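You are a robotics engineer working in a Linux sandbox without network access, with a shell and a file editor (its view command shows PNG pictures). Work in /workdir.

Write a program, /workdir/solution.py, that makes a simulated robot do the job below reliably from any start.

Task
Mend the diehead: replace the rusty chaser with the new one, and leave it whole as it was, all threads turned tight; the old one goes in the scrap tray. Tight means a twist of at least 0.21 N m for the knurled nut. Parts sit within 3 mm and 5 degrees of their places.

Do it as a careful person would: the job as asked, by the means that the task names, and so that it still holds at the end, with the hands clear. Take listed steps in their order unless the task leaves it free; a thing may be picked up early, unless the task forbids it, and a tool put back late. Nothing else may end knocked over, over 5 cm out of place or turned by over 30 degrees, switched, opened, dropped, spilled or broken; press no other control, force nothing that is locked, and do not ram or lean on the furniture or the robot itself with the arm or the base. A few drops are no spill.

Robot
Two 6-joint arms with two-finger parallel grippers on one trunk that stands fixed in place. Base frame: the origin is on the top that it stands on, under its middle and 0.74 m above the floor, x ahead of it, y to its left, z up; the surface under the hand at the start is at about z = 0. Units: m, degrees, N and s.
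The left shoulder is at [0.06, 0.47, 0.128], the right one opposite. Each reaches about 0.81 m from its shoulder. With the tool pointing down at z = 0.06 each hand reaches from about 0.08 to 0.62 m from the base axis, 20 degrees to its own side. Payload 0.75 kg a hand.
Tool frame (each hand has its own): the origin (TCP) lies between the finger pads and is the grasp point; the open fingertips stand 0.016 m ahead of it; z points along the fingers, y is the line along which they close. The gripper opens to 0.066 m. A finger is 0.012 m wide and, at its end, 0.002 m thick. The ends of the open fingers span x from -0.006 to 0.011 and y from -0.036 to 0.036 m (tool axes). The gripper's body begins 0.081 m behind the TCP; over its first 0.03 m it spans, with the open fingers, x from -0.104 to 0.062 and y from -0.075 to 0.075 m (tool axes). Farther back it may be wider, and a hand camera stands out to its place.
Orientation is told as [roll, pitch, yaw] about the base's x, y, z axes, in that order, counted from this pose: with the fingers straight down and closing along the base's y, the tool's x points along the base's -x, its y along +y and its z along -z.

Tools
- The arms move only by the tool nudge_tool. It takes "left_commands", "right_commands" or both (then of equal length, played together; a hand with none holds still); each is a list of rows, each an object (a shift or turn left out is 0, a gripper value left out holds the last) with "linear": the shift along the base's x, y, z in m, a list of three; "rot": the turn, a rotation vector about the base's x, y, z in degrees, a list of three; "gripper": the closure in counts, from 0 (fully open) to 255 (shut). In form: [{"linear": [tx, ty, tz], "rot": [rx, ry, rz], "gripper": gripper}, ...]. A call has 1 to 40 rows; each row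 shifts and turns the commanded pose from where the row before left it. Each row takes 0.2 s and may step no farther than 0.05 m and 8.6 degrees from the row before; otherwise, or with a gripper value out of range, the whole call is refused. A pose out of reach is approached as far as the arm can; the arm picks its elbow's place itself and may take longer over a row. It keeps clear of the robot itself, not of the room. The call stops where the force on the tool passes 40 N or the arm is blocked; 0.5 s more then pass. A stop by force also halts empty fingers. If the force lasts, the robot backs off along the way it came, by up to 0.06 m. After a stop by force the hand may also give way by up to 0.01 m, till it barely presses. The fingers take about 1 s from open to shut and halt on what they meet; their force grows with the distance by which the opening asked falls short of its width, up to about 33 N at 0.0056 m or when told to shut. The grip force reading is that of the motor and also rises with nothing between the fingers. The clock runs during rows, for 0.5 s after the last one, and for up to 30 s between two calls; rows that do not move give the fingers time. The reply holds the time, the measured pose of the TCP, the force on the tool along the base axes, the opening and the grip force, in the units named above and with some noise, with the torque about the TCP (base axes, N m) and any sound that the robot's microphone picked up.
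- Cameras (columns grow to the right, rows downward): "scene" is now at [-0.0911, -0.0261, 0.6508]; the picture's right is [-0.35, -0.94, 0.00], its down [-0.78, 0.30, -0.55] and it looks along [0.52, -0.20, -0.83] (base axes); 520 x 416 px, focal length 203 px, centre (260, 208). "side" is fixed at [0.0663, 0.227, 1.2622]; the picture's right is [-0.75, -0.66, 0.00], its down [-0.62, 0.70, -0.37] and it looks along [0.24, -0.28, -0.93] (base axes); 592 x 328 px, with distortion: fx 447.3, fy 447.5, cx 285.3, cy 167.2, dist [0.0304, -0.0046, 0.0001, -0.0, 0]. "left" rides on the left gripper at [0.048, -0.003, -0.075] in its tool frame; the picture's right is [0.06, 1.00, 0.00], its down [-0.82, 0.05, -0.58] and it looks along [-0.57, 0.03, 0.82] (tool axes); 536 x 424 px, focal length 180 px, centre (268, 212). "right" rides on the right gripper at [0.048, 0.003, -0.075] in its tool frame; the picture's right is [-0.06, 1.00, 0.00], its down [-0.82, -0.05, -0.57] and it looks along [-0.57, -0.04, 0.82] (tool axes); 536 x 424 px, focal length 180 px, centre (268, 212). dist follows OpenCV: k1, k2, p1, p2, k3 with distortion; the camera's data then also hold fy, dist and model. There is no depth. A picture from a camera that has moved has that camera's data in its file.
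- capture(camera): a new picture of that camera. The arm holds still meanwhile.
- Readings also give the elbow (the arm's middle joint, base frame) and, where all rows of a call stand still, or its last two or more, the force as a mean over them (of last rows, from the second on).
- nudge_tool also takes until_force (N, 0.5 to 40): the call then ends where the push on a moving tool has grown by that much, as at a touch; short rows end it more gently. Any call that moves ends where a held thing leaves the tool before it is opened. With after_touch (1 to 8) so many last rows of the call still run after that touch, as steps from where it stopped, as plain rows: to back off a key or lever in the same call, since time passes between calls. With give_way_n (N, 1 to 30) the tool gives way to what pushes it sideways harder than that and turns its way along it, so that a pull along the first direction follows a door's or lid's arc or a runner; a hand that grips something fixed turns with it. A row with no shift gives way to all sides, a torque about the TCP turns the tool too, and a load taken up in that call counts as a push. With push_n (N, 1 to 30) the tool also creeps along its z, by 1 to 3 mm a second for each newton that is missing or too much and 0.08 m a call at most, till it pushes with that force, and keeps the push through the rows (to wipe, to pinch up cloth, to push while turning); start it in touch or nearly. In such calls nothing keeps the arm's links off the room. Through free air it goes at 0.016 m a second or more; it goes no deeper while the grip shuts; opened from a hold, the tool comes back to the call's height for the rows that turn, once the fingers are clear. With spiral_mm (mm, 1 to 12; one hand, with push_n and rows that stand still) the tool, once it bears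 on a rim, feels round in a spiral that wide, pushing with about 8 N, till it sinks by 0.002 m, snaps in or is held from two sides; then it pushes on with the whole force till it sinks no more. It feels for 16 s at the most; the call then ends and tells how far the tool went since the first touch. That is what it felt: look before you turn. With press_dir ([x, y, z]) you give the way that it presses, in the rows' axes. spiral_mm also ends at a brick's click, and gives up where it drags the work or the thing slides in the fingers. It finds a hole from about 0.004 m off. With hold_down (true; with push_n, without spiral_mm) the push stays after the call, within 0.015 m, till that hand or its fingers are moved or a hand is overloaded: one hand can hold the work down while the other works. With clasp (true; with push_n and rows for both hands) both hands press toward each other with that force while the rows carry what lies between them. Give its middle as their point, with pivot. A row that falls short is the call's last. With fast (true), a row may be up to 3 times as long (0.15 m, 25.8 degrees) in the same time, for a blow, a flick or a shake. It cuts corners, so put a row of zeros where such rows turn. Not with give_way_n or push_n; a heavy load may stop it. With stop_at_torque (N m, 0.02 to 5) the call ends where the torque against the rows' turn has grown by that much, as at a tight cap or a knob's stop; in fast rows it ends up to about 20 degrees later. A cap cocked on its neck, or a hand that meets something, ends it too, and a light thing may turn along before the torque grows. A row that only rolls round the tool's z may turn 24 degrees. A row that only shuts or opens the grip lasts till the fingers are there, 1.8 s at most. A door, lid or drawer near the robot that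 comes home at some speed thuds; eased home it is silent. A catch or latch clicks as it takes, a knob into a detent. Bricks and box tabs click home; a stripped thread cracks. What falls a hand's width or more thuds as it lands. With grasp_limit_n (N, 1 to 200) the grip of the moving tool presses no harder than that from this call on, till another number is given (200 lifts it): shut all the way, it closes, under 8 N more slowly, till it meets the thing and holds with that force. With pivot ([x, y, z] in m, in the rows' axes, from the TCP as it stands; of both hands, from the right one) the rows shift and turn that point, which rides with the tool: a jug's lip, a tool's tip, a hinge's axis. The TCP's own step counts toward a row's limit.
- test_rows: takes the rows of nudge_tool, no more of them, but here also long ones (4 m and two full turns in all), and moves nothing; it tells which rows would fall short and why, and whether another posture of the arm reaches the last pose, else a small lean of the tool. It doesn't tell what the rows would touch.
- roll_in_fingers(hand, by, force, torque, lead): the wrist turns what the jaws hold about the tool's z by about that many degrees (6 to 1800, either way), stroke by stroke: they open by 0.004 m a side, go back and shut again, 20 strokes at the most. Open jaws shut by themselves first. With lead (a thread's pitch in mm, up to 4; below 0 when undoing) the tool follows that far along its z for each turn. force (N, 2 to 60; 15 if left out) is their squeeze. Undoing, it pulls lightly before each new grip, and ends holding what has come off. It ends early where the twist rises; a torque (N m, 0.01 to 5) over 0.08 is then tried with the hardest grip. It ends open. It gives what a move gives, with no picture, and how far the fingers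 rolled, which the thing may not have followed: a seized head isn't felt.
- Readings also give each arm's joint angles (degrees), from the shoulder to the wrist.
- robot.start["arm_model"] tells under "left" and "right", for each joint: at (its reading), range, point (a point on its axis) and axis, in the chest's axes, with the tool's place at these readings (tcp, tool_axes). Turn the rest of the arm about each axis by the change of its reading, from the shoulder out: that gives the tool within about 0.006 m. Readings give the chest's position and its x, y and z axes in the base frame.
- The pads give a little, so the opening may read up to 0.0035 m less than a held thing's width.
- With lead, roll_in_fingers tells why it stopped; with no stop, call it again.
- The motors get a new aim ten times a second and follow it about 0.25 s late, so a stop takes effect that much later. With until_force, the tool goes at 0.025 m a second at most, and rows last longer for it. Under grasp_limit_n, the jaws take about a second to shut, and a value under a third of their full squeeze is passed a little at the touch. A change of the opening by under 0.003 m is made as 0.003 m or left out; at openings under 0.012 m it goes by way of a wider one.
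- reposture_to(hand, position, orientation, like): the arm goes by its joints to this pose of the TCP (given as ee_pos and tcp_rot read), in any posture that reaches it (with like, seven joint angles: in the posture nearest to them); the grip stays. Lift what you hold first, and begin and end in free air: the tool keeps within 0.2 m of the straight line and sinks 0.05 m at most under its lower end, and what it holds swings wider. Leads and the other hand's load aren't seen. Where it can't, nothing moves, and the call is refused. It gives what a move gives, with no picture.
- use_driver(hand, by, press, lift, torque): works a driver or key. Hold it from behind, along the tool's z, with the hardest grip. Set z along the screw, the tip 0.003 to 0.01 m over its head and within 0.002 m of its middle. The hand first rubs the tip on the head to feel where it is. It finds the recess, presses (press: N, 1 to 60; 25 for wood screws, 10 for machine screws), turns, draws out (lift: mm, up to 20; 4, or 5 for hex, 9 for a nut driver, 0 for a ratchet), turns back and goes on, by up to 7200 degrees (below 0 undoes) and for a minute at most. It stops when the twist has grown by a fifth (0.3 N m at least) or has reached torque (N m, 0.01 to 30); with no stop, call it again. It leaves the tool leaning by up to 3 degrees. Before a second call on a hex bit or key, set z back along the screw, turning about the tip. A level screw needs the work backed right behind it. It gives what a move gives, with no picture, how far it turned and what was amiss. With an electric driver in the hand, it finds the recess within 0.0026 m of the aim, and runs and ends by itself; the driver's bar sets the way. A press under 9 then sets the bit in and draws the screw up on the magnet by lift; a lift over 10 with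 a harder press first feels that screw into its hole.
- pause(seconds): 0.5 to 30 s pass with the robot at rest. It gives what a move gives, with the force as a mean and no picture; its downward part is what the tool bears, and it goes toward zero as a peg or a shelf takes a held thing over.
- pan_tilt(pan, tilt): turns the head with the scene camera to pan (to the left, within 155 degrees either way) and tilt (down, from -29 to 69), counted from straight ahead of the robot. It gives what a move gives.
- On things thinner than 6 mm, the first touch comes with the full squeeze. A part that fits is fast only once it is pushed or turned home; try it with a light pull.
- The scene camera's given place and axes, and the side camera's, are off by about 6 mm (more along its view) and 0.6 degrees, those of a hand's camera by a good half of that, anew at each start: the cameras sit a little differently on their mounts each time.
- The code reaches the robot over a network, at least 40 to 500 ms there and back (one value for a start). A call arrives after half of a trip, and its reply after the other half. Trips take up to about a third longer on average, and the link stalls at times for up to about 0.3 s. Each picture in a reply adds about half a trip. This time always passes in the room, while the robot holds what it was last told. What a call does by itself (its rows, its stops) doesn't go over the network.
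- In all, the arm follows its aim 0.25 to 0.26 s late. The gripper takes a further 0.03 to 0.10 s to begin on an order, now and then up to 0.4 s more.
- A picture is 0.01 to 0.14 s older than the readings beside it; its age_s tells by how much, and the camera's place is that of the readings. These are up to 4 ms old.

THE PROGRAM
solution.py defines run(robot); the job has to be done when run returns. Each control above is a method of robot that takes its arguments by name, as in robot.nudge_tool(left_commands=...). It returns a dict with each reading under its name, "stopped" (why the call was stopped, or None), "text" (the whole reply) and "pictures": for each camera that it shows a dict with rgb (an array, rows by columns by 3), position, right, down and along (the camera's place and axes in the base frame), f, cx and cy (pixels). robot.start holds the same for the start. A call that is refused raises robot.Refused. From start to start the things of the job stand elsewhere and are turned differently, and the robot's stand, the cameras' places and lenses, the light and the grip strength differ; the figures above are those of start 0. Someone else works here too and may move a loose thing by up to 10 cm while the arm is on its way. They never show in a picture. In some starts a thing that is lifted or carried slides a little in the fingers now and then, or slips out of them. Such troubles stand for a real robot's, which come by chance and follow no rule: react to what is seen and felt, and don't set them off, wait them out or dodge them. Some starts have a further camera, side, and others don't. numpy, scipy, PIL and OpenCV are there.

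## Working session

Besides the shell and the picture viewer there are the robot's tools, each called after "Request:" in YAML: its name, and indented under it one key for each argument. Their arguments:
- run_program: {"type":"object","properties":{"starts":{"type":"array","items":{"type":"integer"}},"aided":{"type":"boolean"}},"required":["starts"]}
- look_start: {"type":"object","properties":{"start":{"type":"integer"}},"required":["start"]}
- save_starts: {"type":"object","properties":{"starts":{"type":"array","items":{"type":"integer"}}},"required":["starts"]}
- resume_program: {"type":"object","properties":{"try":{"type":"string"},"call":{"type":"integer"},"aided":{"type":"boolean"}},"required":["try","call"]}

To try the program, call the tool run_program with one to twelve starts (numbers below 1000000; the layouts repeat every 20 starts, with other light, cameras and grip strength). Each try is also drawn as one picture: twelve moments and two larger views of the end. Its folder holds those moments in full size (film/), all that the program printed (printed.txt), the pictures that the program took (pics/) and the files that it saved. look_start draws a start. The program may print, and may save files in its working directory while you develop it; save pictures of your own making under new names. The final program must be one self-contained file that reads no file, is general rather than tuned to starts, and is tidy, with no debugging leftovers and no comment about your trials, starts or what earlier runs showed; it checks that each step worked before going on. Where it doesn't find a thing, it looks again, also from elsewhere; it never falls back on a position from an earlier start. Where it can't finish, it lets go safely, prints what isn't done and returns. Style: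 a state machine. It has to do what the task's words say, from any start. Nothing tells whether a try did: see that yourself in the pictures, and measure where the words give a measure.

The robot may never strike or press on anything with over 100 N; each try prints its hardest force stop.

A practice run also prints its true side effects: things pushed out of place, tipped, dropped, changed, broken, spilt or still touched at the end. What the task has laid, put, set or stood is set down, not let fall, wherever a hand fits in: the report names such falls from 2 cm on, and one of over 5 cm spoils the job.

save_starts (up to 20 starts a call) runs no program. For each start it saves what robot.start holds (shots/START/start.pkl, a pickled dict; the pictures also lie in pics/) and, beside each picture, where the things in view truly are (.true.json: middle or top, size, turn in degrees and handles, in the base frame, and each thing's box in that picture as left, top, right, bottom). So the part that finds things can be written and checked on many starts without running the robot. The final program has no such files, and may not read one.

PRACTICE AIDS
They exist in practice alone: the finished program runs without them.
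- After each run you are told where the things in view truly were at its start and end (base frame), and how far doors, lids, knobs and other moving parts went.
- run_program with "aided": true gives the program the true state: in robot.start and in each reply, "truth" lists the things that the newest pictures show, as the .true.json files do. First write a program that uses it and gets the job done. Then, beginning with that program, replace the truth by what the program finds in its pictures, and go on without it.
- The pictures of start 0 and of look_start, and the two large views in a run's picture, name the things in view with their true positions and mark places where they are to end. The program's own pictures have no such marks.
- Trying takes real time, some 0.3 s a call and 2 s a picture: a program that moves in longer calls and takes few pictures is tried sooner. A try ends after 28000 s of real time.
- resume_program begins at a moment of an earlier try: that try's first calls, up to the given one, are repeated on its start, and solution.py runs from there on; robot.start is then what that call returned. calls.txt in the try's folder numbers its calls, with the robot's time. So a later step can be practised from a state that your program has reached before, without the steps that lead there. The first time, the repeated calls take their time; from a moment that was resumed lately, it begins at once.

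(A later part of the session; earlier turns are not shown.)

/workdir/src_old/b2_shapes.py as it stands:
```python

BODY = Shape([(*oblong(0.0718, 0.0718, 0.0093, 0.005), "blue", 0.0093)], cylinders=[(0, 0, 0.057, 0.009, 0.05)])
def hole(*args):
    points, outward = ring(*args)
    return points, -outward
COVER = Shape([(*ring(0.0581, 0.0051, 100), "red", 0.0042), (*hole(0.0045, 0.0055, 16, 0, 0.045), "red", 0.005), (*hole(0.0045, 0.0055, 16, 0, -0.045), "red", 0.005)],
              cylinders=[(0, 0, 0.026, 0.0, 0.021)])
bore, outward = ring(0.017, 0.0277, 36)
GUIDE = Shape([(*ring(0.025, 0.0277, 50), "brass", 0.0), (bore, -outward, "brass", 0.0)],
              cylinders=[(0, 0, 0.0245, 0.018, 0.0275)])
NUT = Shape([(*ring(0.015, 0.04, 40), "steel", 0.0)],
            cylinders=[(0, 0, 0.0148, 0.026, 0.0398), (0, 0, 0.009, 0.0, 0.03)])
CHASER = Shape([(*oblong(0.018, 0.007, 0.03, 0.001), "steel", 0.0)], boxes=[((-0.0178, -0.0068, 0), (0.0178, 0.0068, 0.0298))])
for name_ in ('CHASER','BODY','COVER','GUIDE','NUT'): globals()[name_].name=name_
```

```bash
cd /workdir && wc -l src/*.py && cat mk.sh lg.sh && cat src/a_geom.py src/b_vision.py
```

```text
  146 src/a_geom.py
   84 src/b2_shapes.py
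  236 src/b_vision.py
  366 src/c_hand.py
  368 src/d_bench.py
  139 src/dbg.py
  192 src/e_job.py
 1531 total
# mk.sh [final]
if [ "$1" = final ]; then cat src/a_geom.py src/b_vision.py src/b2_shapes.py src/c_hand.py src/d_bench.py src/e_job.py > solution.py
else cat src/a_geom.py src/b_vision.py src/b2_shapes.py src/c_hand.py src/d_bench.py src/e_job.py src/dbg.py > solution.py; fi
python3 -m py_compile solution.py; python3 -m pyflakes solution.py 2>/dev/null | head
# lg.sh run from to [all]: the log of a run without the plain moves
R=$(ls -d runs/${1:-*}* | tail -1)
awk -v lo=${2:-0} -v hi=${3:-99999} '{ if (match($0,/\[[0-9]+\] /) && RSTART<12) n=substr($0,RSTART+1,RLENGTH-3)+0; if (n>=lo && n<=hi) print }' $R/dbg.txt > /tmp/lg.txt
if [ "$4" = all ]; then cat /tmp/lg.txt; elif [ "$4" = look ]; then grep -v '^  \[[0-9]*\] nudge' /tmp/lg.txt; else grep -v -e '^  \[[0-9]*\] nudge' -e '^  \[[0-9]*\] look' -e '^  settle' -e '^  spin' -e '^        [a-z]' -e 'hold .* nut' /tmp/lg.txt; fi | cut -c1-${W:-170}
"""Mend the die head: swap its rusty chaser for the new one and put it together again.

Each hand calibrates itself against the die head with its own camera. All poses are 4 x 4
matrices in the die head's frame (origin on the bench under its middle, the studs on the
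y axis) unless said otherwise. Lengths are in metres, angles in radians.
"""

from collections import Counter
from itertools import product

import cv2
import numpy as np
from scipy.spatial.transform import Rotation

# ---------------------------------------------------------------- geometry

UP = np.array([0.0, 0.0, 1.0])
FINGERS_DOWN = np.diag([-1.0, 1.0, -1.0])
FINGERTIPS = 0.0155


def frame(rot=None, pos=(0.0, 0.0, 0.0)):
    m = np.eye(4)
    if rot is not None:
        m[:3, :3] = rot
    m[:3, 3] = pos
    return m


def inverse(m):
    return frame(m[:3, :3].T, -m[:3, :3].T @ m[:3, 3])


def apply(m, points):
    return np.asarray(points, float) @ m[:3, :3].T + m[:3, 3]


def turn(vector):
    return cv2.Rodrigues(np.asarray(vector, float))[0]


def turn_of(rot):
    return Rotation.from_matrix(rot).as_rotvec()


def nudged(m, twist):
    """The pose m, shifted by twist[:3] and turned about its own origin by twist[3:]."""
    return frame(turn(twist[3:]) @ m[:3, :3], m[:3, 3] + twist[:3])


def gap(a, b):
    """The twist that takes pose b to pose a."""
    return np.r_[a[:3, 3] - b[:3, 3], turn_of(a[:3, :3] @ b[:3, :3].T)]


def raised(m, dz):
    return frame(m[:3, :3], m[:3, 3] + dz * UP)


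def upright(x, y, z=0.0, yaw=0.0):
    return frame(turn(UP * yaw), (x, y, z))


def pointing_down(x, y, z, yaw=0.0):
    return frame(turn(UP * yaw) @ FINGERS_DOWN, (x, y, z))


def yaw_of(m):
    return np.arctan2(-m[0, 1], m[1, 1])


def heading(vector):
    return np.arctan2(vector[1], vector[0])


def tilt_of(m):
    return np.arccos(min(1.0, abs(m[2, 2])))


def wrap(angle, period=2 * np.pi):
    return (angle + period / 2) % period - period / 2


def norm(v):
    return float(np.linalg.norm(v))


def ramp(x, low, high):
    return np.clip((x - low) / (high - low), 0.0, 1.0)


class Chain:
    """Nominal kinematics of one arm, in the base frame."""

    JOINTS = [0, 1, 3, 4, 5, 6]

    def __init__(self, start, side):
        model = start["arm_model"][side]
        chest = frame(np.array(start["chest axes"], float).T, start["chest position"])
        self.at = np.radians(model["at"])[self.JOINTS]
        self.limits = np.radians(model["range"])[self.JOINTS]
        self.points = apply(chest, model["point"])[self.JOINTS]
        axes = np.array(model["axis"])[self.JOINTS] @ chest[:3, :3].T
        self.axes = axes / np.linalg.norm(axes, axis=1)[:, None]
        tool = Rotation.from_matrix(np.array(model["tool_axes"]).T).as_matrix()
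        self.tool = chest @ frame(tool, model["tcp"])
        self.roll_sense = np.sign(self.axes[5] @ self.tool[:3, 2])

    def forward(self, q):
        """Tool pose and Jacobian at the joint angles q."""
        m, axes, points = np.eye(4), np.zeros((6, 3)), np.zeros((6, 3))
        for j in range(6):
            axes[j] = m[:3, :3] @ self.axes[j]
            points[j] = m[:3, :3] @ self.points[j] + m[:3, 3]
            rot = turn(self.axes[j] * (q[j] - self.at[j]))
            m = m @ frame(rot, self.points[j] - rot @ self.points[j])
        m = m @ self.tool
        return m, np.vstack([np.cross(axes, m[:3, 3] - points).T, axes.T])

    def guess(self, goal):
        """Joint angles with the elbow up that face a tool pose."""
        swing = wrap(heading(goal[:3, 3] - self.points[0]) - heading(self.points[4] - self.points[0]))
        q = np.array([self.at[0] + swing * self.axes[0, 2], 0.4, 1.3, 0.0, 1.5, 0.0])
        q[5] = self.roll_sense * heading(self.forward(q)[0][:3, :3].T @ goal[:3, 0])
        return q

    def solve(self, goal, q=None):
        """Joint angles (near q, if given) for a tool pose, or None if there are none."""
        q = self.guess(goal) if q is None else np.array(q, float)
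        for _ in range(25):
            m, jac = self.forward(q)
            error = gap(goal, m)
            if np.abs(error).max() < 1e-5:
                return q
            step = np.linalg.solve(jac.T @ jac + 1e-5 * np.eye(6), jac.T @ error)
            q += step * min(1.0, 0.4 / np.abs(step).max())
            q[2] = max(q[2], 0.25)
        return None

    def refine(self, pose, q):
        """Coarse joint readings, sharpened by the finer reading of the tool's pose."""
        m, jac = self.forward(q)
        weight = np.array([1e8] * 3 + [1e6] * 3)
        lhs = jac.T @ (weight[:, None] * jac) + 3e5 * np.eye(6)
        return q + np.linalg.solve(lhs, jac.T @ (weight * gap(pose, m)))


# ---------------------------------------------------------------- pictures

MAT_COLOUR = np.array([95.0, 130.0, 103.0])


def likeness(kind, rgb):
    """How much (0 to 1) balanced colours look like a material."""
    r, g, b = rgb[..., 0], rgb[..., 1], rgb[..., 2]
    total = r + g + b + 20
    green, blue = g / (r + 1), b / (r + 1)
    if kind == "red":
        return ramp((r - 1.55 * g) / total, -0.03, 0.06) * ramp(r, 25, 45)
    if kind == "blue":
        return ramp((b - np.maximum(g, r)) / total, 0.02, 0.08)
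    if kind == "brass":
        return (ramp((g - b) / total, 0.05, 0.1) * ramp((r - g) / total, 0.0, 0.04)
                * ramp(green, 0.45, 0.6) * ramp(total, 95, 135))
    if kind == "rust":
        return ramp(-green, -0.82, -0.7) * ramp(green - blue, 0.06, 0.14) * ramp(r, 35, 55)
    if kind == "yellow":
        return ramp(green - blue, 0.3, 0.45) * ramp(-green, -1.15, -1.02) * ramp(r, 35, 60)
    if kind == "steel":
        return ramp(-(abs(r - g) + abs(g - b)) / total, -0.09, -0.045) * ramp(total, 100, 160)
    if kind == "mat":
        hue = np.hypot(r / (g + 1) - MAT_COLOUR[0] / MAT_COLOUR[1], b / (g + 1) - MAT_COLOUR[2] / MAT_COLOUR[1])
        return ramp(-hue, -0.2, -0.12) * ramp(g, 35, 55)
    return ramp(-total, -130, -80)


class Picture:
    """A camera picture whose colours are balanced on the green bench mat."""

    def __init__(self, shot):
        rgb = shot["rgb"].astype(np.float32)
        r, g, b = rgb[::3, ::3].reshape(-1, 3).T
        mat = (g > 1.12 * r) & (g > 1.03 * b) & (g > 40) & (r > 0.5 * g) & (b > 0.5 * g)
        if mat.sum() > 200:
            rgb *= (MAT_COLOUR / [np.median(c[mat]) for c in (r, g, b)]).astype(np.float32)
        self.rgb = rgb
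        self.f = shot["f"]
        self.centre = np.array([shot["cx"], shot["cy"]]) - 0.5
        axes = np.array([shot["right"], shot["down"], shot["along"]]).T
        self.read_pose = frame(Rotation.from_matrix(axes).as_matrix(), shot["position"])
        self.pose = self.read_pose
        self.covered = np.zeros(rgb.shape[:2], bool)

    def project(self, points):
        local = (np.asarray(points) - self.pose[:3, 3]) @ self.pose[:3, :3]
        return self.f * local[..., :2] / np.maximum(local[..., 2:], 1e-3) + self.centre

    def sample(self, pixels):
        pixels = pixels.astype(np.float32)
        return cv2.remap(self.rgb, pixels[..., 0], pixels[..., 1], cv2.INTER_LINEAR,
                         borderMode=cv2.BORDER_REPLICATE)

    def within(self, pixels, margin=4):
        return ((pixels > margin) & (pixels < np.array(self.rgb.shape[1::-1]) - 1 - margin)).all(-1)

    def shows(self, pixels):
        """Whether the pixels lie in the picture and clear of the fingers."""
        shown = self.within(pixels)
        at = np.round(pixels[shown]).astype(int)
        shown[shown] = ~self.covered[at[:, 1], at[:, 0]]
        return shown

    def material(self, kind, points):
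        """How much each point of a grid looks like a material; 0 where it is out of sight."""
        pixels = self.project(points)
        return likeness(kind, self.sample(pixels)) * self.shows(pixels)

    def fitness(self, shape, pose, margin):
        """How clearly (up to 1) the shape's material ends at its outline, if it stands at pose."""
        inside, outside = self.material(shape.kind, apply(pose, shape.borders(margin))).mean(axis=1)
        return inside - outside

    def sets_off(self, shape, pose):
        """Whether none of the shape's material borders on its whole silhouette, if it stands at pose."""
        pixels = self.project(apply(pose, np.vstack([shape.points, shape.points * (1, 1, 0)])))
        solid = np.zeros(self.covered.shape, np.uint8)
        cv2.fillConvexPoly(solid, cv2.convexHull(np.round(np.clip(pixels, -999, 1999)).astype(np.int32)), 1)
        distance = cv2.distanceTransform(1 - solid, cv2.DIST_L2, 3)
        band = (distance > 2) & (distance < 5)
        return band.any() and likeness(shape.kind, self.rgb[band]).mean() < 0.12

    def search(self, shape, centre, radius, floor=0.0, cell=0.0015):
        """The likeliest upright poses of a shape that stands at the height floor, best first."""
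        steps = np.arange(-radius - shape.radius, radius + shape.radius, cell)
        x, y = np.meshgrid(centre[0] + steps, centre[1] + steps)
        seen = self.material(shape.kind, np.dstack([x, y, np.full_like(x, floor + shape.points[0, 2])]))
        seen = cv2.GaussianBlur(seen.astype(np.float32), (0, 0), 0.6)
        margin = 0.03 * shape.radius + 1.4 * cell
        half = int((shape.radius + margin) / cell) + 2
        yaws = np.arange(0, shape.period, 1.5 * cell / shape.radius) if shape.period else [0.0]
        scores = []
        for yaw in yaws:
            stencil = np.zeros((2 * half + 1,) * 2, np.float32)
            for sign, border in zip((1, -1), apply(upright(0, 0, 0, yaw), shape.borders(margin))):
                at = np.round(border[:, :2] / cell).astype(int) + half
                np.add.at(stencil, (at[:, 1], at[:, 0]), sign / len(border))
            scores.append(cv2.filter2D(seen, -1, stencil, borderType=cv2.BORDER_CONSTANT))
        best, score = np.argmax(scores, axis=0), np.max(scores, axis=0)
        score[np.hypot(x - centre[0], y - centre[1]) > radius] = 0
        poses = []
        while len(poses) < 6 and score.max() > 0.4:
            at = np.unravel_index(score.argmax(), score.shape)
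            poses.append(upright(x[at], y[at], floor, yaws[best[at]]))
            score[np.hypot(x - x[at], y - y[at]) < 1.5 * shape.radius] = 0
        return poses

    def find_edges(self, pixels, normals, kind, reach):
        """Along each outward normal, the offset at which the material ends, and whether it does."""
        steps = np.arange(-reach - 4, reach + 4.01, 0.5)
        profile = self.sample(pixels[:, None] + steps[None, :, None] * normals[:, None])
        inside = likeness(kind, profile)

        def window(values, first, last):
            return np.mean([values[:, 8 + k:len(steps) - 8 + k] for k in range(first, last + 1)], axis=0)

        contrast = np.linalg.norm(window(profile, 1, 2) - window(profile, -2, -1), axis=2)
        beyond = window(inside, 2, 6) * (0.4 if kind == "steel" else 0.95)
        score = (window(inside, -6, -2) * (1 - beyond) * np.sqrt(np.minimum(contrast, 60))
                 * (1 + contrast / 500) * (contrast > 8) * np.exp(-0.5 * (steps[8:-8] / (0.8 * reach)) ** 2))
        rows, best = np.arange(len(pixels)), score.argmax(axis=1)
        near = profile[rows[:, None], best[:, None] + 8 + np.arange(-5, 6)]
        first = near[:, :2].mean(axis=1)
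        change = near[:, -2:].mean(axis=1) - first
        share = ((near - first[:, None]) * change[:, None]).sum(2) / ((change ** 2).sum(1)[:, None] + 1e-6)
        offsets = steps[8:-8][best] + 0.5 * (5.5 - np.clip(share, 0, 1).sum(axis=1))
        return offsets, (score[rows, best] > 1.0) & self.within(pixels + offsets[:, None] * normals)


# ---------------------------------------------------------------- models of the parts

def ring(radius, z, count, x=0.0, y=0.0):
    angles = np.linspace(0, 2 * np.pi, count, endpoint=False)
    out = np.c_[np.cos(angles), np.sin(angles), np.zeros(count)]
    return np.array([x, y, z]) + radius * out, out


def hole(*where):
    points, outward = ring(*where)
    return points, -outward


def oblong(half_x, half_y, z, spacing):
    points, normals = [], []
    for out, half, span in (((1, 0), half_x, half_y), ((-1, 0), half_x, half_y),
                            ((0, 1), half_y, half_x), ((0, -1), half_y, half_x)):
        out = np.array([*out, 0.0])
        along = np.linspace(-1, 1, int(2 * span / spacing) + 2)[1:-1, None] * span
        points.append(out * half + along * np.cross(UP, out) + z * UP)
        normals.append(np.tile(out, (len(along), 1)))
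    return np.vstack(points), np.vstack(normals)


class Shape:
    """Level outlines of one material that a camera can find, and the upright solids that hide things.

    An outline is (points, outward normals, depth); where the wall under it faces the camera,
    its silhouette lies lower by that depth. The shape looks the same again after a turn of
    period, or is round if that is 0.
    """

    def __init__(self, kind, height, period, outlines, cylinders=(), boxes=()):
        self.kind, self.height, self.period = kind, height, period
        self.points = np.vstack([o[0] for o in outlines])
        self.normals = np.vstack([o[1] for o in outlines])
        self.depths = np.concatenate([[o[2]] * len(o[0]) for o in outlines])
        self.radius = np.linalg.norm(self.points[:, :2], axis=1).max()
        self.cylinders, self.boxes = cylinders, boxes

    def borders(self, margin):
        """Points just inside and just outside the outlines."""
        return np.array([self.points - margin * self.normals, self.points + margin * self.normals])

    def edges(self, eye):
        """Points, tangents and outward directions of the outlines as seen from eye."""
        facing = ((eye - self.points) * self.normals).sum(axis=1) > 0
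        return (self.points - np.outer(facing * self.depths, UP), np.cross(UP, self.normals), self.normals)

    def hides(self, eye, points):
        """Whether the solids stand between the eye and each point."""
        ray = eye - points
        ray[np.abs(ray) < 1e-9] = 1e-9
        hidden = np.zeros(len(points), bool)
        for x, y, radius, low, high in self.cylinders:
            rel = points[:, :2] - (x, y)
            a, b = (ray[:, :2] ** 2).sum(1), (rel * ray[:, :2]).sum(1)
            square = b * b - a * ((rel ** 2).sum(1) - radius ** 2)
            root = np.sqrt(np.maximum(square, 0))
            levels = np.sort((np.array([low, high]) - points[:, 2:]) / ray[:, 2:], axis=1)
            enter = np.maximum((-b - root) / a, levels[:, 0])
            leave = np.minimum((-b + root) / a, levels[:, 1])
            hidden |= (square > 0) & (leave > np.maximum(enter, 0.015))
        for low, high in self.boxes:
            ends = np.sort([(np.array(low) - points) / ray, (np.array(high) - points) / ray], axis=0)
            hidden |= ends[1].min(axis=1) > np.maximum(ends[0].max(axis=1), 0.015)
        return hidden


class Fingers:
    """The straight silhouette edges of the two fingers at an opening, in the tool frame."""

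    kind = "dark"
    LINES = np.array([[[0.01829, 0.0236, -0.03429], [0.00797, 0.00197, 0.01614]],
                      [[0.00773, -0.00012, 0.01505], [-0.00038, -0.00004, 0.01544]],
                      [[-0.00195, 0.00014, 0.01442], [-0.02567, 0.00671, -0.05124]]])

    def __init__(self, width):
        self.lines = [(self.LINES + (0, width / 2, 0)) * (1, side, 1) for side in (1, -1)]
        points, tangents, outward = [], [], []
        for side, lines in zip((1, -1), self.lines):
            for (a, b), shares in zip(lines, (np.linspace(0.05, 0.95, 20), np.linspace(0.3, 0.7, 4),
                                              np.linspace(0.05, 0.95, 24))):
                points.append(a + shares[:, None] * (b - a))
                tangents.append(np.tile((b - a) / norm(b - a), (len(shares), 1)))
                outward.append(tangents[-1] * side)
        self.points, self.tangents, self.sense = np.vstack(points), np.vstack(tangents), np.vstack(outward)

    def edges(self, eye):
        return self.points, self.tangents, np.cross(self.points - eye, self.sense)

    def hides(self, eye, points):
        return np.zeros(len(points), bool)

    def shadow(self, picture, tool):
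        """Mask of the pixels that the fingers cover, with a small margin."""
        mask = np.zeros(picture.rgb.shape[:2], np.uint8)
        for side, lines in zip((1, -1), self.lines):
            outer, tip, inner, root = picture.project(apply(tool, [lines[0, 0], *lines[1], lines[2, 1]]))
            bulge = outer + (0, -12)
            corners = [bulge + (600 * side, -30), bulge, outer, tip, inner, inner + 3 * (root - inner),
                       root + (600 * side, 600)]
            cv2.fillPoly(mask, [np.round(corners).astype(np.int32)], 1)
        return cv2.dilate(mask, cv2.getStructuringElement(cv2.MORPH_ELLIPSE, (7, 7))) > 0
```

```bash
cd /workdir && cat src/b2_shapes.py src/c_hand.py
```

```text
class Grip:
    """How a part is held: its width there, the opening to come with, the tool's place and its headings."""

    def __init__(self, width, opening, height, along, yaws):
        self.width, self.opening, self.height, self.along = width, opening, height, along
        self.yaws = np.radians(yaws)

    def tool(self, yaw, lean=0.0):
        """The tool's pose in the part's frame, leaning about the line between the fingertips."""
        pads = upright(0, 0, 0, yaw) @ pointing_down(self.along, 0, self.height - 0.01)
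        return pads @ frame(turn((0, lean, 0))) @ frame(None, (0, 0, -0.01))


class Part:
    """A shape at a pose: in the die head's frame or, while a hand holds it, in the tool's."""

    def __init__(self, name, shape, grip=None, seat=None, seated=False, entry=0.0):
        self.name, self.shape, self.grip = name, shape, grip
        self.seat, self.seated, self.entry = seat, seated, entry
        self.pose = seat if seated else None
        self.hand = None
        self.lost = self.oriented = False
        self.shown = self.matched = 0

    @property
    def place(self):
        """Its pose in the die head's frame, held or not."""
        return self.hand.pose @ self.pose if self.hand else self.pose

    def turned_like(self, pose):
        """Of the upright poses that look the same as pose, the one that is turned most like the part."""
        if self.pose is None:
            return pose
        change = wrap(yaw_of(pose) - yaw_of(self.pose), self.shape.period) if self.shape.period else 0.0
        return upright(*pose[:3, 3], yaw_of(self.pose) + change)

    @property
    def recognised(self):
        """Whether most of its outline was found in the last picture."""
        return self.matched > max(0.45 * self.shown, 0.2 * len(self.shape.points))


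def chaser_shape(kind, depth):
    return Shape(kind, 0.03, np.pi, [(*oblong(0.018, 0.007, 0.03, 0.001), depth)],
                 boxes=[((-0.0178, -0.0068, 0), (0.0178, 0.0068, 0.0298))])


BODY = Shape("blue", 0.074, np.pi / 2, [(*oblong(0.0718, 0.0718, 0.0093, 0.005), 0.0093)],
             cylinders=[(0, 0, 0.057, 0.009, 0.046)])
COVER = Shape("red", 0.021, np.pi, [(*ring(0.0581, 0.0051, 100), 0.0042),
                                    (*hole(0.0045, 0.0055, 16, 0, 0.045), 0.005),
                                    (*hole(0.0045, 0.0055, 16, 0, -0.045), 0.005)],
              cylinders=[(0, 0, 0.026, 0.0, 0.021)])
GUIDE = Shape("brass", 0.028, 0, [(*ring(0.025, 0.0277, 50), 0.0), (*hole(0.017, 0.0277, 36), 0.0)],
              cylinders=[(0, 0, 0.0245, 0.018, 0.0275)])
NUT = Shape("steel", 0.04, 0, [(*ring(0.015, 0.04, 40), 0.0)],
            cylinders=[(0, 0, 0.0148, 0.026, 0.0398), (0, 0, 0.009, 0.0, 0.03)])
TRAY = Shape("yellow", 0.03, np.pi, [(*oblong(0.065, 0.05, 0.03, 0.005), 0.0)])
NEW_CHASER, RUSTY_CHASER = chaser_shape("steel", 0.0), chaser_shape("rust", 0.03)

GUIDE_GRIP = Grip(0.05, 0.066, 0.036, 0.001, (90, -90))
COVER_GRIP = Grip(0.052, 0.066, 0.025, 0.001, (90, -90))
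NUT_GRIP = Grip(0.03, 0.048, 0.036, 0.0, range(0, 360, 30))
CHASER_GRIP = Grip(0.014, 0.026, 0.035, 0.003, (180, 0))

WIDE_OPEN = 0.066
LEANS = (0.0, 0.12, -0.12, 0.24, -0.24, 0.36, -0.36, 0.5, -0.5)
STROKE = 5.0
TIGHT = 0.42
STUD_TOP = 0.074
TRAY_FLOOR = 0.004
TRAY_PLACES = ((0, 0), (0.025, 0.012), (-0.025, 0.012), (0.025, -0.012), (-0.025, -0.012))

# A chaser's x axis points out of the die head, so its teeth are on its -x end.
SLOTS = [upright(0, 0, 0, np.radians(yaw)) @ upright(0.034, 0, 0.03) for yaw in (45, 135, 225, 315)]

# How far a part may be from where it is thought to be: shifts, then turns.
FIXED = np.zeros(6)
ON_BENCH = np.array([0.005, 0.005, 0.0, 0.0, 0.0, 0.1])
ON_STUD = np.array([0.0, 0.0, 0.003, 0.0, 0.0, 0.0])
IN_SEAT = np.array([0.0005, 0.0005, 0.003, 0.03, 0.03, 0.02])
IN_HAND = np.array([0.0006, 0.0003, 0.003, 0.005, 0.06, 0.01])


def fit(picture, poses, state, cov, spreads, fingers, reach):
    """Iterated Kalman update of a hand's calibration and of the parts' poses from one picture's edges.

    poses gives the tool's and the camera's pose for a state. A part may shift, and turn about its
    top, as far as its spread allows, and its outline may look a fraction of a pixel too wide.
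    """
    size, parts = len(state), list(spreads)
    prior = np.diag(np.concatenate([np.ones(size)] + [np.r_[spreads[part] + 1e-6, 0.3] ** -2.0 for part in parts]))
    prior[:size, :size] = np.linalg.inv(cov)
    pivots = {part: upright(0, 0, part.shape.height - 0.005) for part in parts}
    first = {part: part.pose @ pivots[part] for part in parts}
    columns = {part: size + 7 * k for k, part in enumerate(parts)}
    x, information = np.zeros(len(prior)), prior
    for reach in [reach] * (2 if reach > 8 else 1) + [r for r in (16, 10, 6, 4, 2.5) if r < reach] + [2, 2]:
        tool, picture.pose = poses(state + x[:size])
        bumped = [poses(state + x[:size] + 1e-5 * e) for e in np.eye(size)]
        by_tool = np.array([gap(t, tool) for t, _ in bumped]).T / 1e-5
        by_camera = np.array([gap(c, picture.pose) for _, c in bumped]).T / 1e-5
        picture.covered = fingers.shape.shadow(picture, tool)
        placed = {part: tool @ part.pose if part.hand else part.pose for part in parts}
        blocks = []
        for part, place in [*placed.items(), (fingers, tool)]:
            points, slope, offsets = match(picture, part, place, None if part is fingers else placed, reach)
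            jac = np.zeros((len(points), len(x)))
            jac[:, :size] = -np.c_[slope, np.cross(points - picture.pose[:3, 3], slope)] @ by_camera
            if part.hand or part is fingers:
                jac[:, :size] += np.c_[slope, np.cross(points - tool[:3, 3], slope)] @ by_tool
            if part is not fingers:
                axes, arms = tool[:3, :3] if part.hand else np.eye(3), points - (place @ pivots[part])[:3, 3]
                own = np.c_[slope @ axes, np.cross(arms, slope) @ axes, np.ones(len(points))]
                jac[:, columns[part]:columns[part] + 7] = own
                offsets = offsets - x[columns[part] + 6]
            blocks.append((jac, offsets, np.full(len(offsets), 2.0 if part is fingers else 0.8)))
        jac, offsets, noise = (np.concatenate(b) for b in zip(*blocks))
        step = np.zeros(len(x))
        for scale in (1.0, 0.6, 0.35, 0.25, 0.2):
            cut = max(0.4, reach * scale)
            weight = 1 / (1 + ((offsets - jac @ step) / cut) ** 2) / (noise * max(1.0, cut)) ** 2
            information = jac.T @ (weight[:, None] * jac) + prior
            step = np.linalg.solve(information, jac.T @ (weight * offsets) - prior @ x)
        x += step
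        for part, column in columns.items():
            part.pose = nudged(first[part], x[column:column + 6] * (spreads[part] > 0)) @ inverse(pivots[part])
    picture.pose = poses(state + x[:size])[1]
    return state + x[:size], np.linalg.inv(information)[:size, :size]


def match(picture, part, place, occluders, reach):
    """The outline points whose edge is found, how their pixels move with them, and how far off the edge is."""
    eye = picture.pose[:3, 3]
    points, tangents, outward = part.shape.edges(apply(inverse(place), eye))
    points, tangents, outward = apply(place, points), tangents @ place[:3, :3].T, outward @ place[:3, :3].T
    pixels = picture.project(points)
    normals = (picture.project(points + 1e-4 * tangents) - pixels)[:, ::-1] * (1, -1)
    normals *= np.sign(((picture.project(points + 1e-4 * outward) - pixels) * normals).sum(1))[:, None]
    normals /= np.linalg.norm(normals, axis=1)[:, None] + 1e-12
    shown = picture.within(pixels) if occluders is None else picture.shows(pixels)
    for other, where in (occluders or {}).items():
        shown &= ~other.shape.hides(apply(inverse(where), eye), apply(inverse(where), points + 3e-4 * outward))
    offsets, found = np.zeros(len(points)), shown.copy()
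    if shown.any():
        offsets[shown], found[shown] = picture.find_edges(pixels[shown], normals[shown], part.shape.kind, reach)
    part.shown, part.matched = int(shown.sum()), int((found & (np.abs(offsets) < 1.0)).sum())
    slope = np.stack([((picture.project(points + 1e-6 * e) - pixels) * normals).sum(1) / 1e-6
                      for e in np.eye(3)], axis=1)
    return points[found], slope[found], offsets[found]


# ---------------------------------------------------------------- one calibrated hand

class Trouble(Exception):
    """A step didn't work."""


class Link:
    """The robot's controls, its newest readings and the die head's pose in the base frame."""

    def __init__(self, robot):
        self.robot, self.reading, self.origin = robot, robot.start, np.eye(4)

    def call(self, name, **arguments):
        try:
            self.reading = getattr(self.robot, name)(**arguments)
        except self.robot.Refused as refusal:
            raise Trouble(f"a call was refused: {refusal}") from refusal
        return self.reading

    def capture(self, camera):
        return Picture(self.robot.capture(camera=camera)["pictures"][camera])


class Hand:
    """An arm with its camera, calibrated into the die head's frame from what it sees.

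    The filter's state holds the die head's place (3), joint offsets (6), the arm's sag (3),
    the camera's mounting error (6) and a small remainder (6) that fades as the arm moves.
    """

    SPREAD = np.r_[0.012, 0.012, 0.05, 0.02, 0.015, 0.015, 0.04, 0.03, 0.02, 0.03, 0.04, 0.05,
                   [0.004] * 3, [0.006] * 3, [0.0006] * 3, [0.003] * 3]
    DEAD_BAND = np.radians([0.11, 0.7, 0.38, 0.2, 0.18, 0.12])
    WAIST, SHOULDER, ELBOW, FOREARM, WRIST, ROLL = np.eye(6)

    def __init__(self, link, side):
        self.link, self.side = link, side
        self.chain = Chain(link.robot.start, side)
        self.sign = np.sign(self.chain.points[0, 1])
        self.mounts = []
        self.aim = self.last_look = self.q
        self.forget()

    def forget(self):
        self.state, self.cov = np.zeros(len(self.SPREAD)), np.diag(self.SPREAD ** 2)

    # ---- readings

    def read(self, name):
        return self.link.reading[f"{self.side}_{name}"]

    @property
    def read_pose(self):
        rot = Rotation.from_euler("xyz", self.read("tcp_rot"), degrees=True).as_matrix()
        return frame(rot @ FINGERS_DOWN, self.read("ee_pos"))

    @property
    def q(self):
        return self.chain.refine(self.read_pose, np.radians(self.read("joint angles"))[Chain.JOINTS])

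    @property
    def pose(self):
        return self.tool_at(self.q)

    @property
    def roll(self):
        return self.q[5] * self.chain.roll_sense

    @property
    def shoulder(self):
        return apply(inverse(self.link.origin), self.chain.points[0])

    @property
    def twist(self):
        """The torque against a clockwise roll of the tool."""
        return -float(np.dot(self.read("moment"), self.read_pose[:3, 2]))

    def grips(self, width):
        return -0.0045 < self.read("width") - width < 0.0025 and self.read("gripper_force") > 5

    # ---- calibrated kinematics

    def placement(self, state):
        return upright(state[0], state[1], 0, state[2]) @ inverse(self.link.origin)

    def bend(self, q, state):
        m, jac = self.chain.forward(q)
        lever = -(jac[2] + np.cross(jac[3:].T, -0.1 * m[:3, 2])[:, 2])
        return state[3:9] + lever * np.r_[0, state[9:11], 0, state[11], 0]

    def tool_at(self, q, state=None):
        state = self.state if state is None else state
        return nudged(self.placement(state) @ self.chain.forward(q + self.bend(q, state))[0], state[18:])

    def joints_for(self, goal, near=None):
        """The joint readings at which the tool truly is at goal, or None."""
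        bent = self.chain.solve(inverse(self.placement(self.state)) @ nudged(goal, -self.state[18:]), near)
        if bent is None:
            return None
        q = bent - self.bend(bent - self.bend(bent, self.state), self.state)
        return np.r_[q[:5], wrap(q[5])] if near is None else q

    def strain(self, goal):
        """How awkward a tool pose is for the arm: 0 if easy, infinite if it can't be held."""
        q = self.joints_for(goal)
        if q is None or q[2] < 0.36 or np.min((self.chain.limits - q[:, None]) * (-1, 1)) < 0.15:
            return np.inf
        body = self.link.origin @ goal @ frame(None, (-0.02, 0, -0.1))
        pole = body[:3, :3].T @ -np.r_[body[:2, 3], 0]
        if abs(pole[0]) < 0.115 and abs(pole[1]) < 0.105:
            return np.inf
        return float(ramp(-q[2], -1.1, -0.3) + 0.3 * ramp(abs(q[5]), 2.3, 3.0))

    def within_reach(self, goal):
        """The tool pose, drawn in towards an easy place and rolled as far as needed to be held."""
        easy = self.shoulder + 0.35 * self.link.origin[:3, :3].T @ (0.8, -0.6 * self.sign, 0)
        for share in np.linspace(0, 1, 26):
            drawn = nudged(goal, np.r_[share * (easy - goal[:3, 3])[:2], 0, 0, 0, 0])
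            for roll in (0.0, 0.5):
                if self.strain(drawn @ upright(0, 0, 0, roll)) < np.inf:
                    return drawn @ upright(0, 0, 0, roll)
        raise Trouble(f"the {self.side} hand can't get near {np.round(goal[:3, 3], 3)}")

    def rolled(self, goal, roll):
        """The tool pose, turned about its z till the wrist stands at that roll."""
        return goal @ upright(0, 0, 0, roll - self.reachable(goal)[5] * self.chain.roll_sense)

    def reachable(self, goal):
        q = self.joints_for(goal)
        if q is None:
            raise Trouble(f"the {self.side} hand can't reach {np.round(goal[:3, 3], 3)}")
        return q

    # ---- seeing

    def capture(self):
        """A picture, posed by the present calibration."""
        picture = self.link.capture(self.side)
        self.mounts.append(inverse(self.read_pose) @ picture.read_pose)
        picture.mount = frame(Rotation.from_matrix([m[:3, :3] for m in self.mounts]).mean().as_matrix(),
                              np.median([m[:3, 3] for m in self.mounts], axis=0))
        picture.q = self.chain.refine(picture.read_pose @ inverse(picture.mount), self.q)
        keep = np.ones(len(self.state))
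        keep[18:] = 0.9 * np.exp(-norm(picture.q - self.last_look) / 0.5)
        self.last_look = picture.q
        self.state = self.state * keep
        self.cov = self.cov * np.outer(keep, keep) + np.diag((1 - keep ** 2) * self.SPREAD ** 2)
        tool, picture.pose = self.poses(picture, self.state)
        picture.covered = Fingers(self.read("width")).shadow(picture, tool)
        return picture

    def poses(self, picture, state):
        tool = self.tool_at(picture.q, state)
        return tool, tool @ nudged(picture.mount, state[12:18])

    def align(self, picture, point, seen_at):
        """Correct the calibration roughly, given where a known point seems to be."""
        def pixel(state):
            picture.pose = self.poses(picture, state)[1]
            return picture.project(point)

        target, first = picture.project(seen_at), pixel(self.state)
        slope = np.array([pixel(self.state + 1e-5 * e) - first for e in np.eye(len(self.state))]).T / 1e-5
        gain = self.cov @ slope.T @ np.linalg.inv(slope @ self.cov @ slope.T + 25 * np.eye(2))
        self.state, self.cov = self.state + gain @ (target - first), self.cov - gain @ slope @ self.cov

    def study(self, picture, spreads, reach):
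        """Fit the calibration and the parts' poses, each within its spread, to the picture's edges."""
        fingers = Part("fingers", Fingers(self.read("width")))
        self.state, self.cov = fit(picture, lambda state: self.poses(picture, state), self.state, self.cov,
                                   spreads, fingers, reach)

    # ---- moving

    def send(self, rows, **options):
        return self.link.call("nudge_tool", **{f"{self.side}_commands": rows}, **options)

    def command(self, aim):
        """The commanded pose under which the arm's weight lets the joints sag to the angles aim."""
        reach = norm(self.chain.forward(aim)[0][:2, 3] - self.chain.points[0, :2])
        roll = aim[5] * self.chain.roll_sense
        sag = [0, -2.3 * reach, -0.75, (0.1 - 0.25 * np.cos(roll)) * self.chain.roll_sense, 0.43 + 0.35 * np.sin(roll), 0]
        return self.chain.forward(aim + np.radians(sag))[0]

    def drive(self, joints, rest=1, opening=None, touching=False, slacken=False, **options):
        """Go through joint angles, leading each joint by its friction's dead band; tell if it was stopped.

        In free air the friction's state is taken anew from where the joints come to rest, and a
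        stop is a trouble. In touch with something the command stays ahead of them, and presses.
        """
        start = q = self.q
        lag = np.where(slacken, 0.0, self.aim - q)
        commanded, rows = self.command(self.aim), []
        for goal in joints:
            moves = np.abs(goal - q) > 3e-4
            lag = np.where(moves, np.sign(goal - q) * self.DEAD_BAND, lag)
            q = np.where(moves, goal, q)
            target = self.command(q + lag)
            step = gap(target, commanded)
            for left in range(int(max(norm(step[:3]) / 0.048, norm(step[3:]) / 0.146)) + 1, 0, -1):
                step = gap(target, commanded) / left
                shift, rot = np.round(step[:3], 4), np.round(np.degrees(step[3:]), 1)
                rows.append({"linear": shift.tolist(), "rot": rot.tolist()})
                commanded = nudged(commanded, np.r_[shift, np.radians(rot)])
        rows += [{"linear": [0.0, 0.0, 0.0]}] * rest
        if opening is not None:
            rows = [{**row, "gripper": counts(opening)} for row in rows]
        stopped = None
        for first in range(0, len(rows), 40):
            stopped = stopped or self.send(rows[first:first + 40], **options)["stopped"]
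        now = self.q
        self.aim = now if stopped else q + lag
        if not stopped and not touching:
            slid = (np.abs(now - start) > 0.002) & (np.abs(q - start) > 3e-4)
            self.aim = now + np.clip(np.where(slid, lag, self.aim - now), -self.DEAD_BAND, self.DEAD_BAND)
        if stopped and not touching:
            raise Trouble(f"the {self.side} hand was stopped: {stopped}")
        return bool(stopped)

    def line(self, here, q, goal, step):
        """Joint angles along a straight line of the tool, with the wrist rolling the way that its range allows."""
        joints, end = [q], self.reachable(goal)
        roll = np.clip(end[5], *(self.chain.limits[5] * 0.985)) - q[5]
        way = gap(goal @ upright(0, 0, 0, (q[5] - end[5]) * self.chain.roll_sense), here)
        count = int(max(norm(way[:3]) / step, norm(way[3:]) / 0.14, abs(roll) / 0.135)) + 1
        for k in range(1, count + 1):
            q = self.joints_for(nudged(here, way * k / count), joints[-1])
            joints.append(joints[-1] + (end - joints[-1]) * (1 - self.ROLL) / (count - k + 1) if q is None else q)
        return [q + self.ROLL * roll * k / count for k, q in enumerate(joints)][1:]

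    def move(self, *goals, step=0.03, **options):
        """Go straight from one tool pose to the next."""
        joints = [self.q]
        for here, goal in zip((self.pose, *goals), goals):
            joints += self.line(here, joints[-1], goal, step)
        return self.drive(joints[1:], **options)

    def spin(self, angle, **options):
        """Roll the wrist alone; a positive angle is clockwise as the tool sees it."""
        start, count = np.where(self.ROLL, self.aim, self.q), int(abs(angle) / 0.14) + 1
        return self.drive([start + self.ROLL * self.chain.roll_sense * angle * k / count
                           for k in range(1, count + 1)], touching=True, **options)

    def slopes(self, q, tip):
        """How each joint shifts the point tip of the tool."""
        here = apply(self.tool_at(q), tip)
        return np.array([apply(self.tool_at(q + 1e-4 * e), tip) - here for e in np.eye(6)]).T / 1e-4

    def sideways(self, q, tip, shift):
        """The turn of waist and wrist that shifts the point tip that far in x and y."""
        pair = np.array([self.WAIST, self.WRIST])
        return np.linalg.solve(self.slopes(q, tip)[:2] @ pair.T, shift) @ pair

    def downward(self, q, tip, depth):
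        """The turn of the shoulder that sinks the point tip that far."""
        return -self.SHOULDER * depth / self.slopes(q, tip)[2, 1]

    def dip(self, tip, depth):
        """Sink (or rise) by the shoulder alone, so that the other joints stay where they were set."""
        q, count = self.q, int(abs(depth) / 0.002) + 1
        way = self.downward(q, tip, depth)
        self.drive([q + way * k / count for k in range(1, count + 1)], rest=2, touching=True, slacken=True)

    def wiggle(self, tip, radius):
        """Circle sideways about the present place, keeping up the push."""
        q = self.q
        share = np.linspace(0, 1, 31)[1:, None]
        size = radius * np.minimum(1.0, np.minimum(2.5 * share, 8 * (1 - share)))
        circles = size * np.c_[np.cos(6 * np.pi * share), np.sin(6 * np.pi * share)]
        self.drive(q + circles @ [self.sideways(q, tip, e) for e in np.eye(2)], touching=True)

    def settle(self, goal, tip=(0.0, 0.0, 0.0), tolerance=0.0008, height=0.0018, lean=0.015):
        """Small corrections till the point tip of the tool rests at its place at goal, or nearly."""
        for tries in range(24):
            slack = 1 + max(0, tries - 10) / 10
            error = apply(goal, tip) - apply(self.pose, tip)
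            if abs(error[2]) > slack * height or norm(gap(goal, self.pose)[3:]) > slack * lean or norm(error[:2]) > 0.004:
                self.move(goal)
            elif norm(error[:2]) > slack * tolerance:
                q = self.q
                step = self.sideways(q, tip, error[:2])
                step *= np.abs(step) * np.linalg.norm(self.slopes(q, tip), axis=0) > 0.6 * tolerance
                self.drive([q + 0.7 * step], slacken=step == 0)
            else:
                return
        if norm(apply(goal, tip) - apply(self.pose, tip)) > 0.005:
            raise Trouble(f"the {self.side} hand doesn't get to its place")

    def jaws(self, opening):
        """Take the strain off the joints, so that they stay put, and work the fingers."""
        self.drive([self.q], rest=0, touching=True, slacken=True)
        self.send([{"gripper": counts(opening)}])


def counts(opening):
    return int(np.clip(round(255 * (1 - opening / 0.066)), 0, 255))
```

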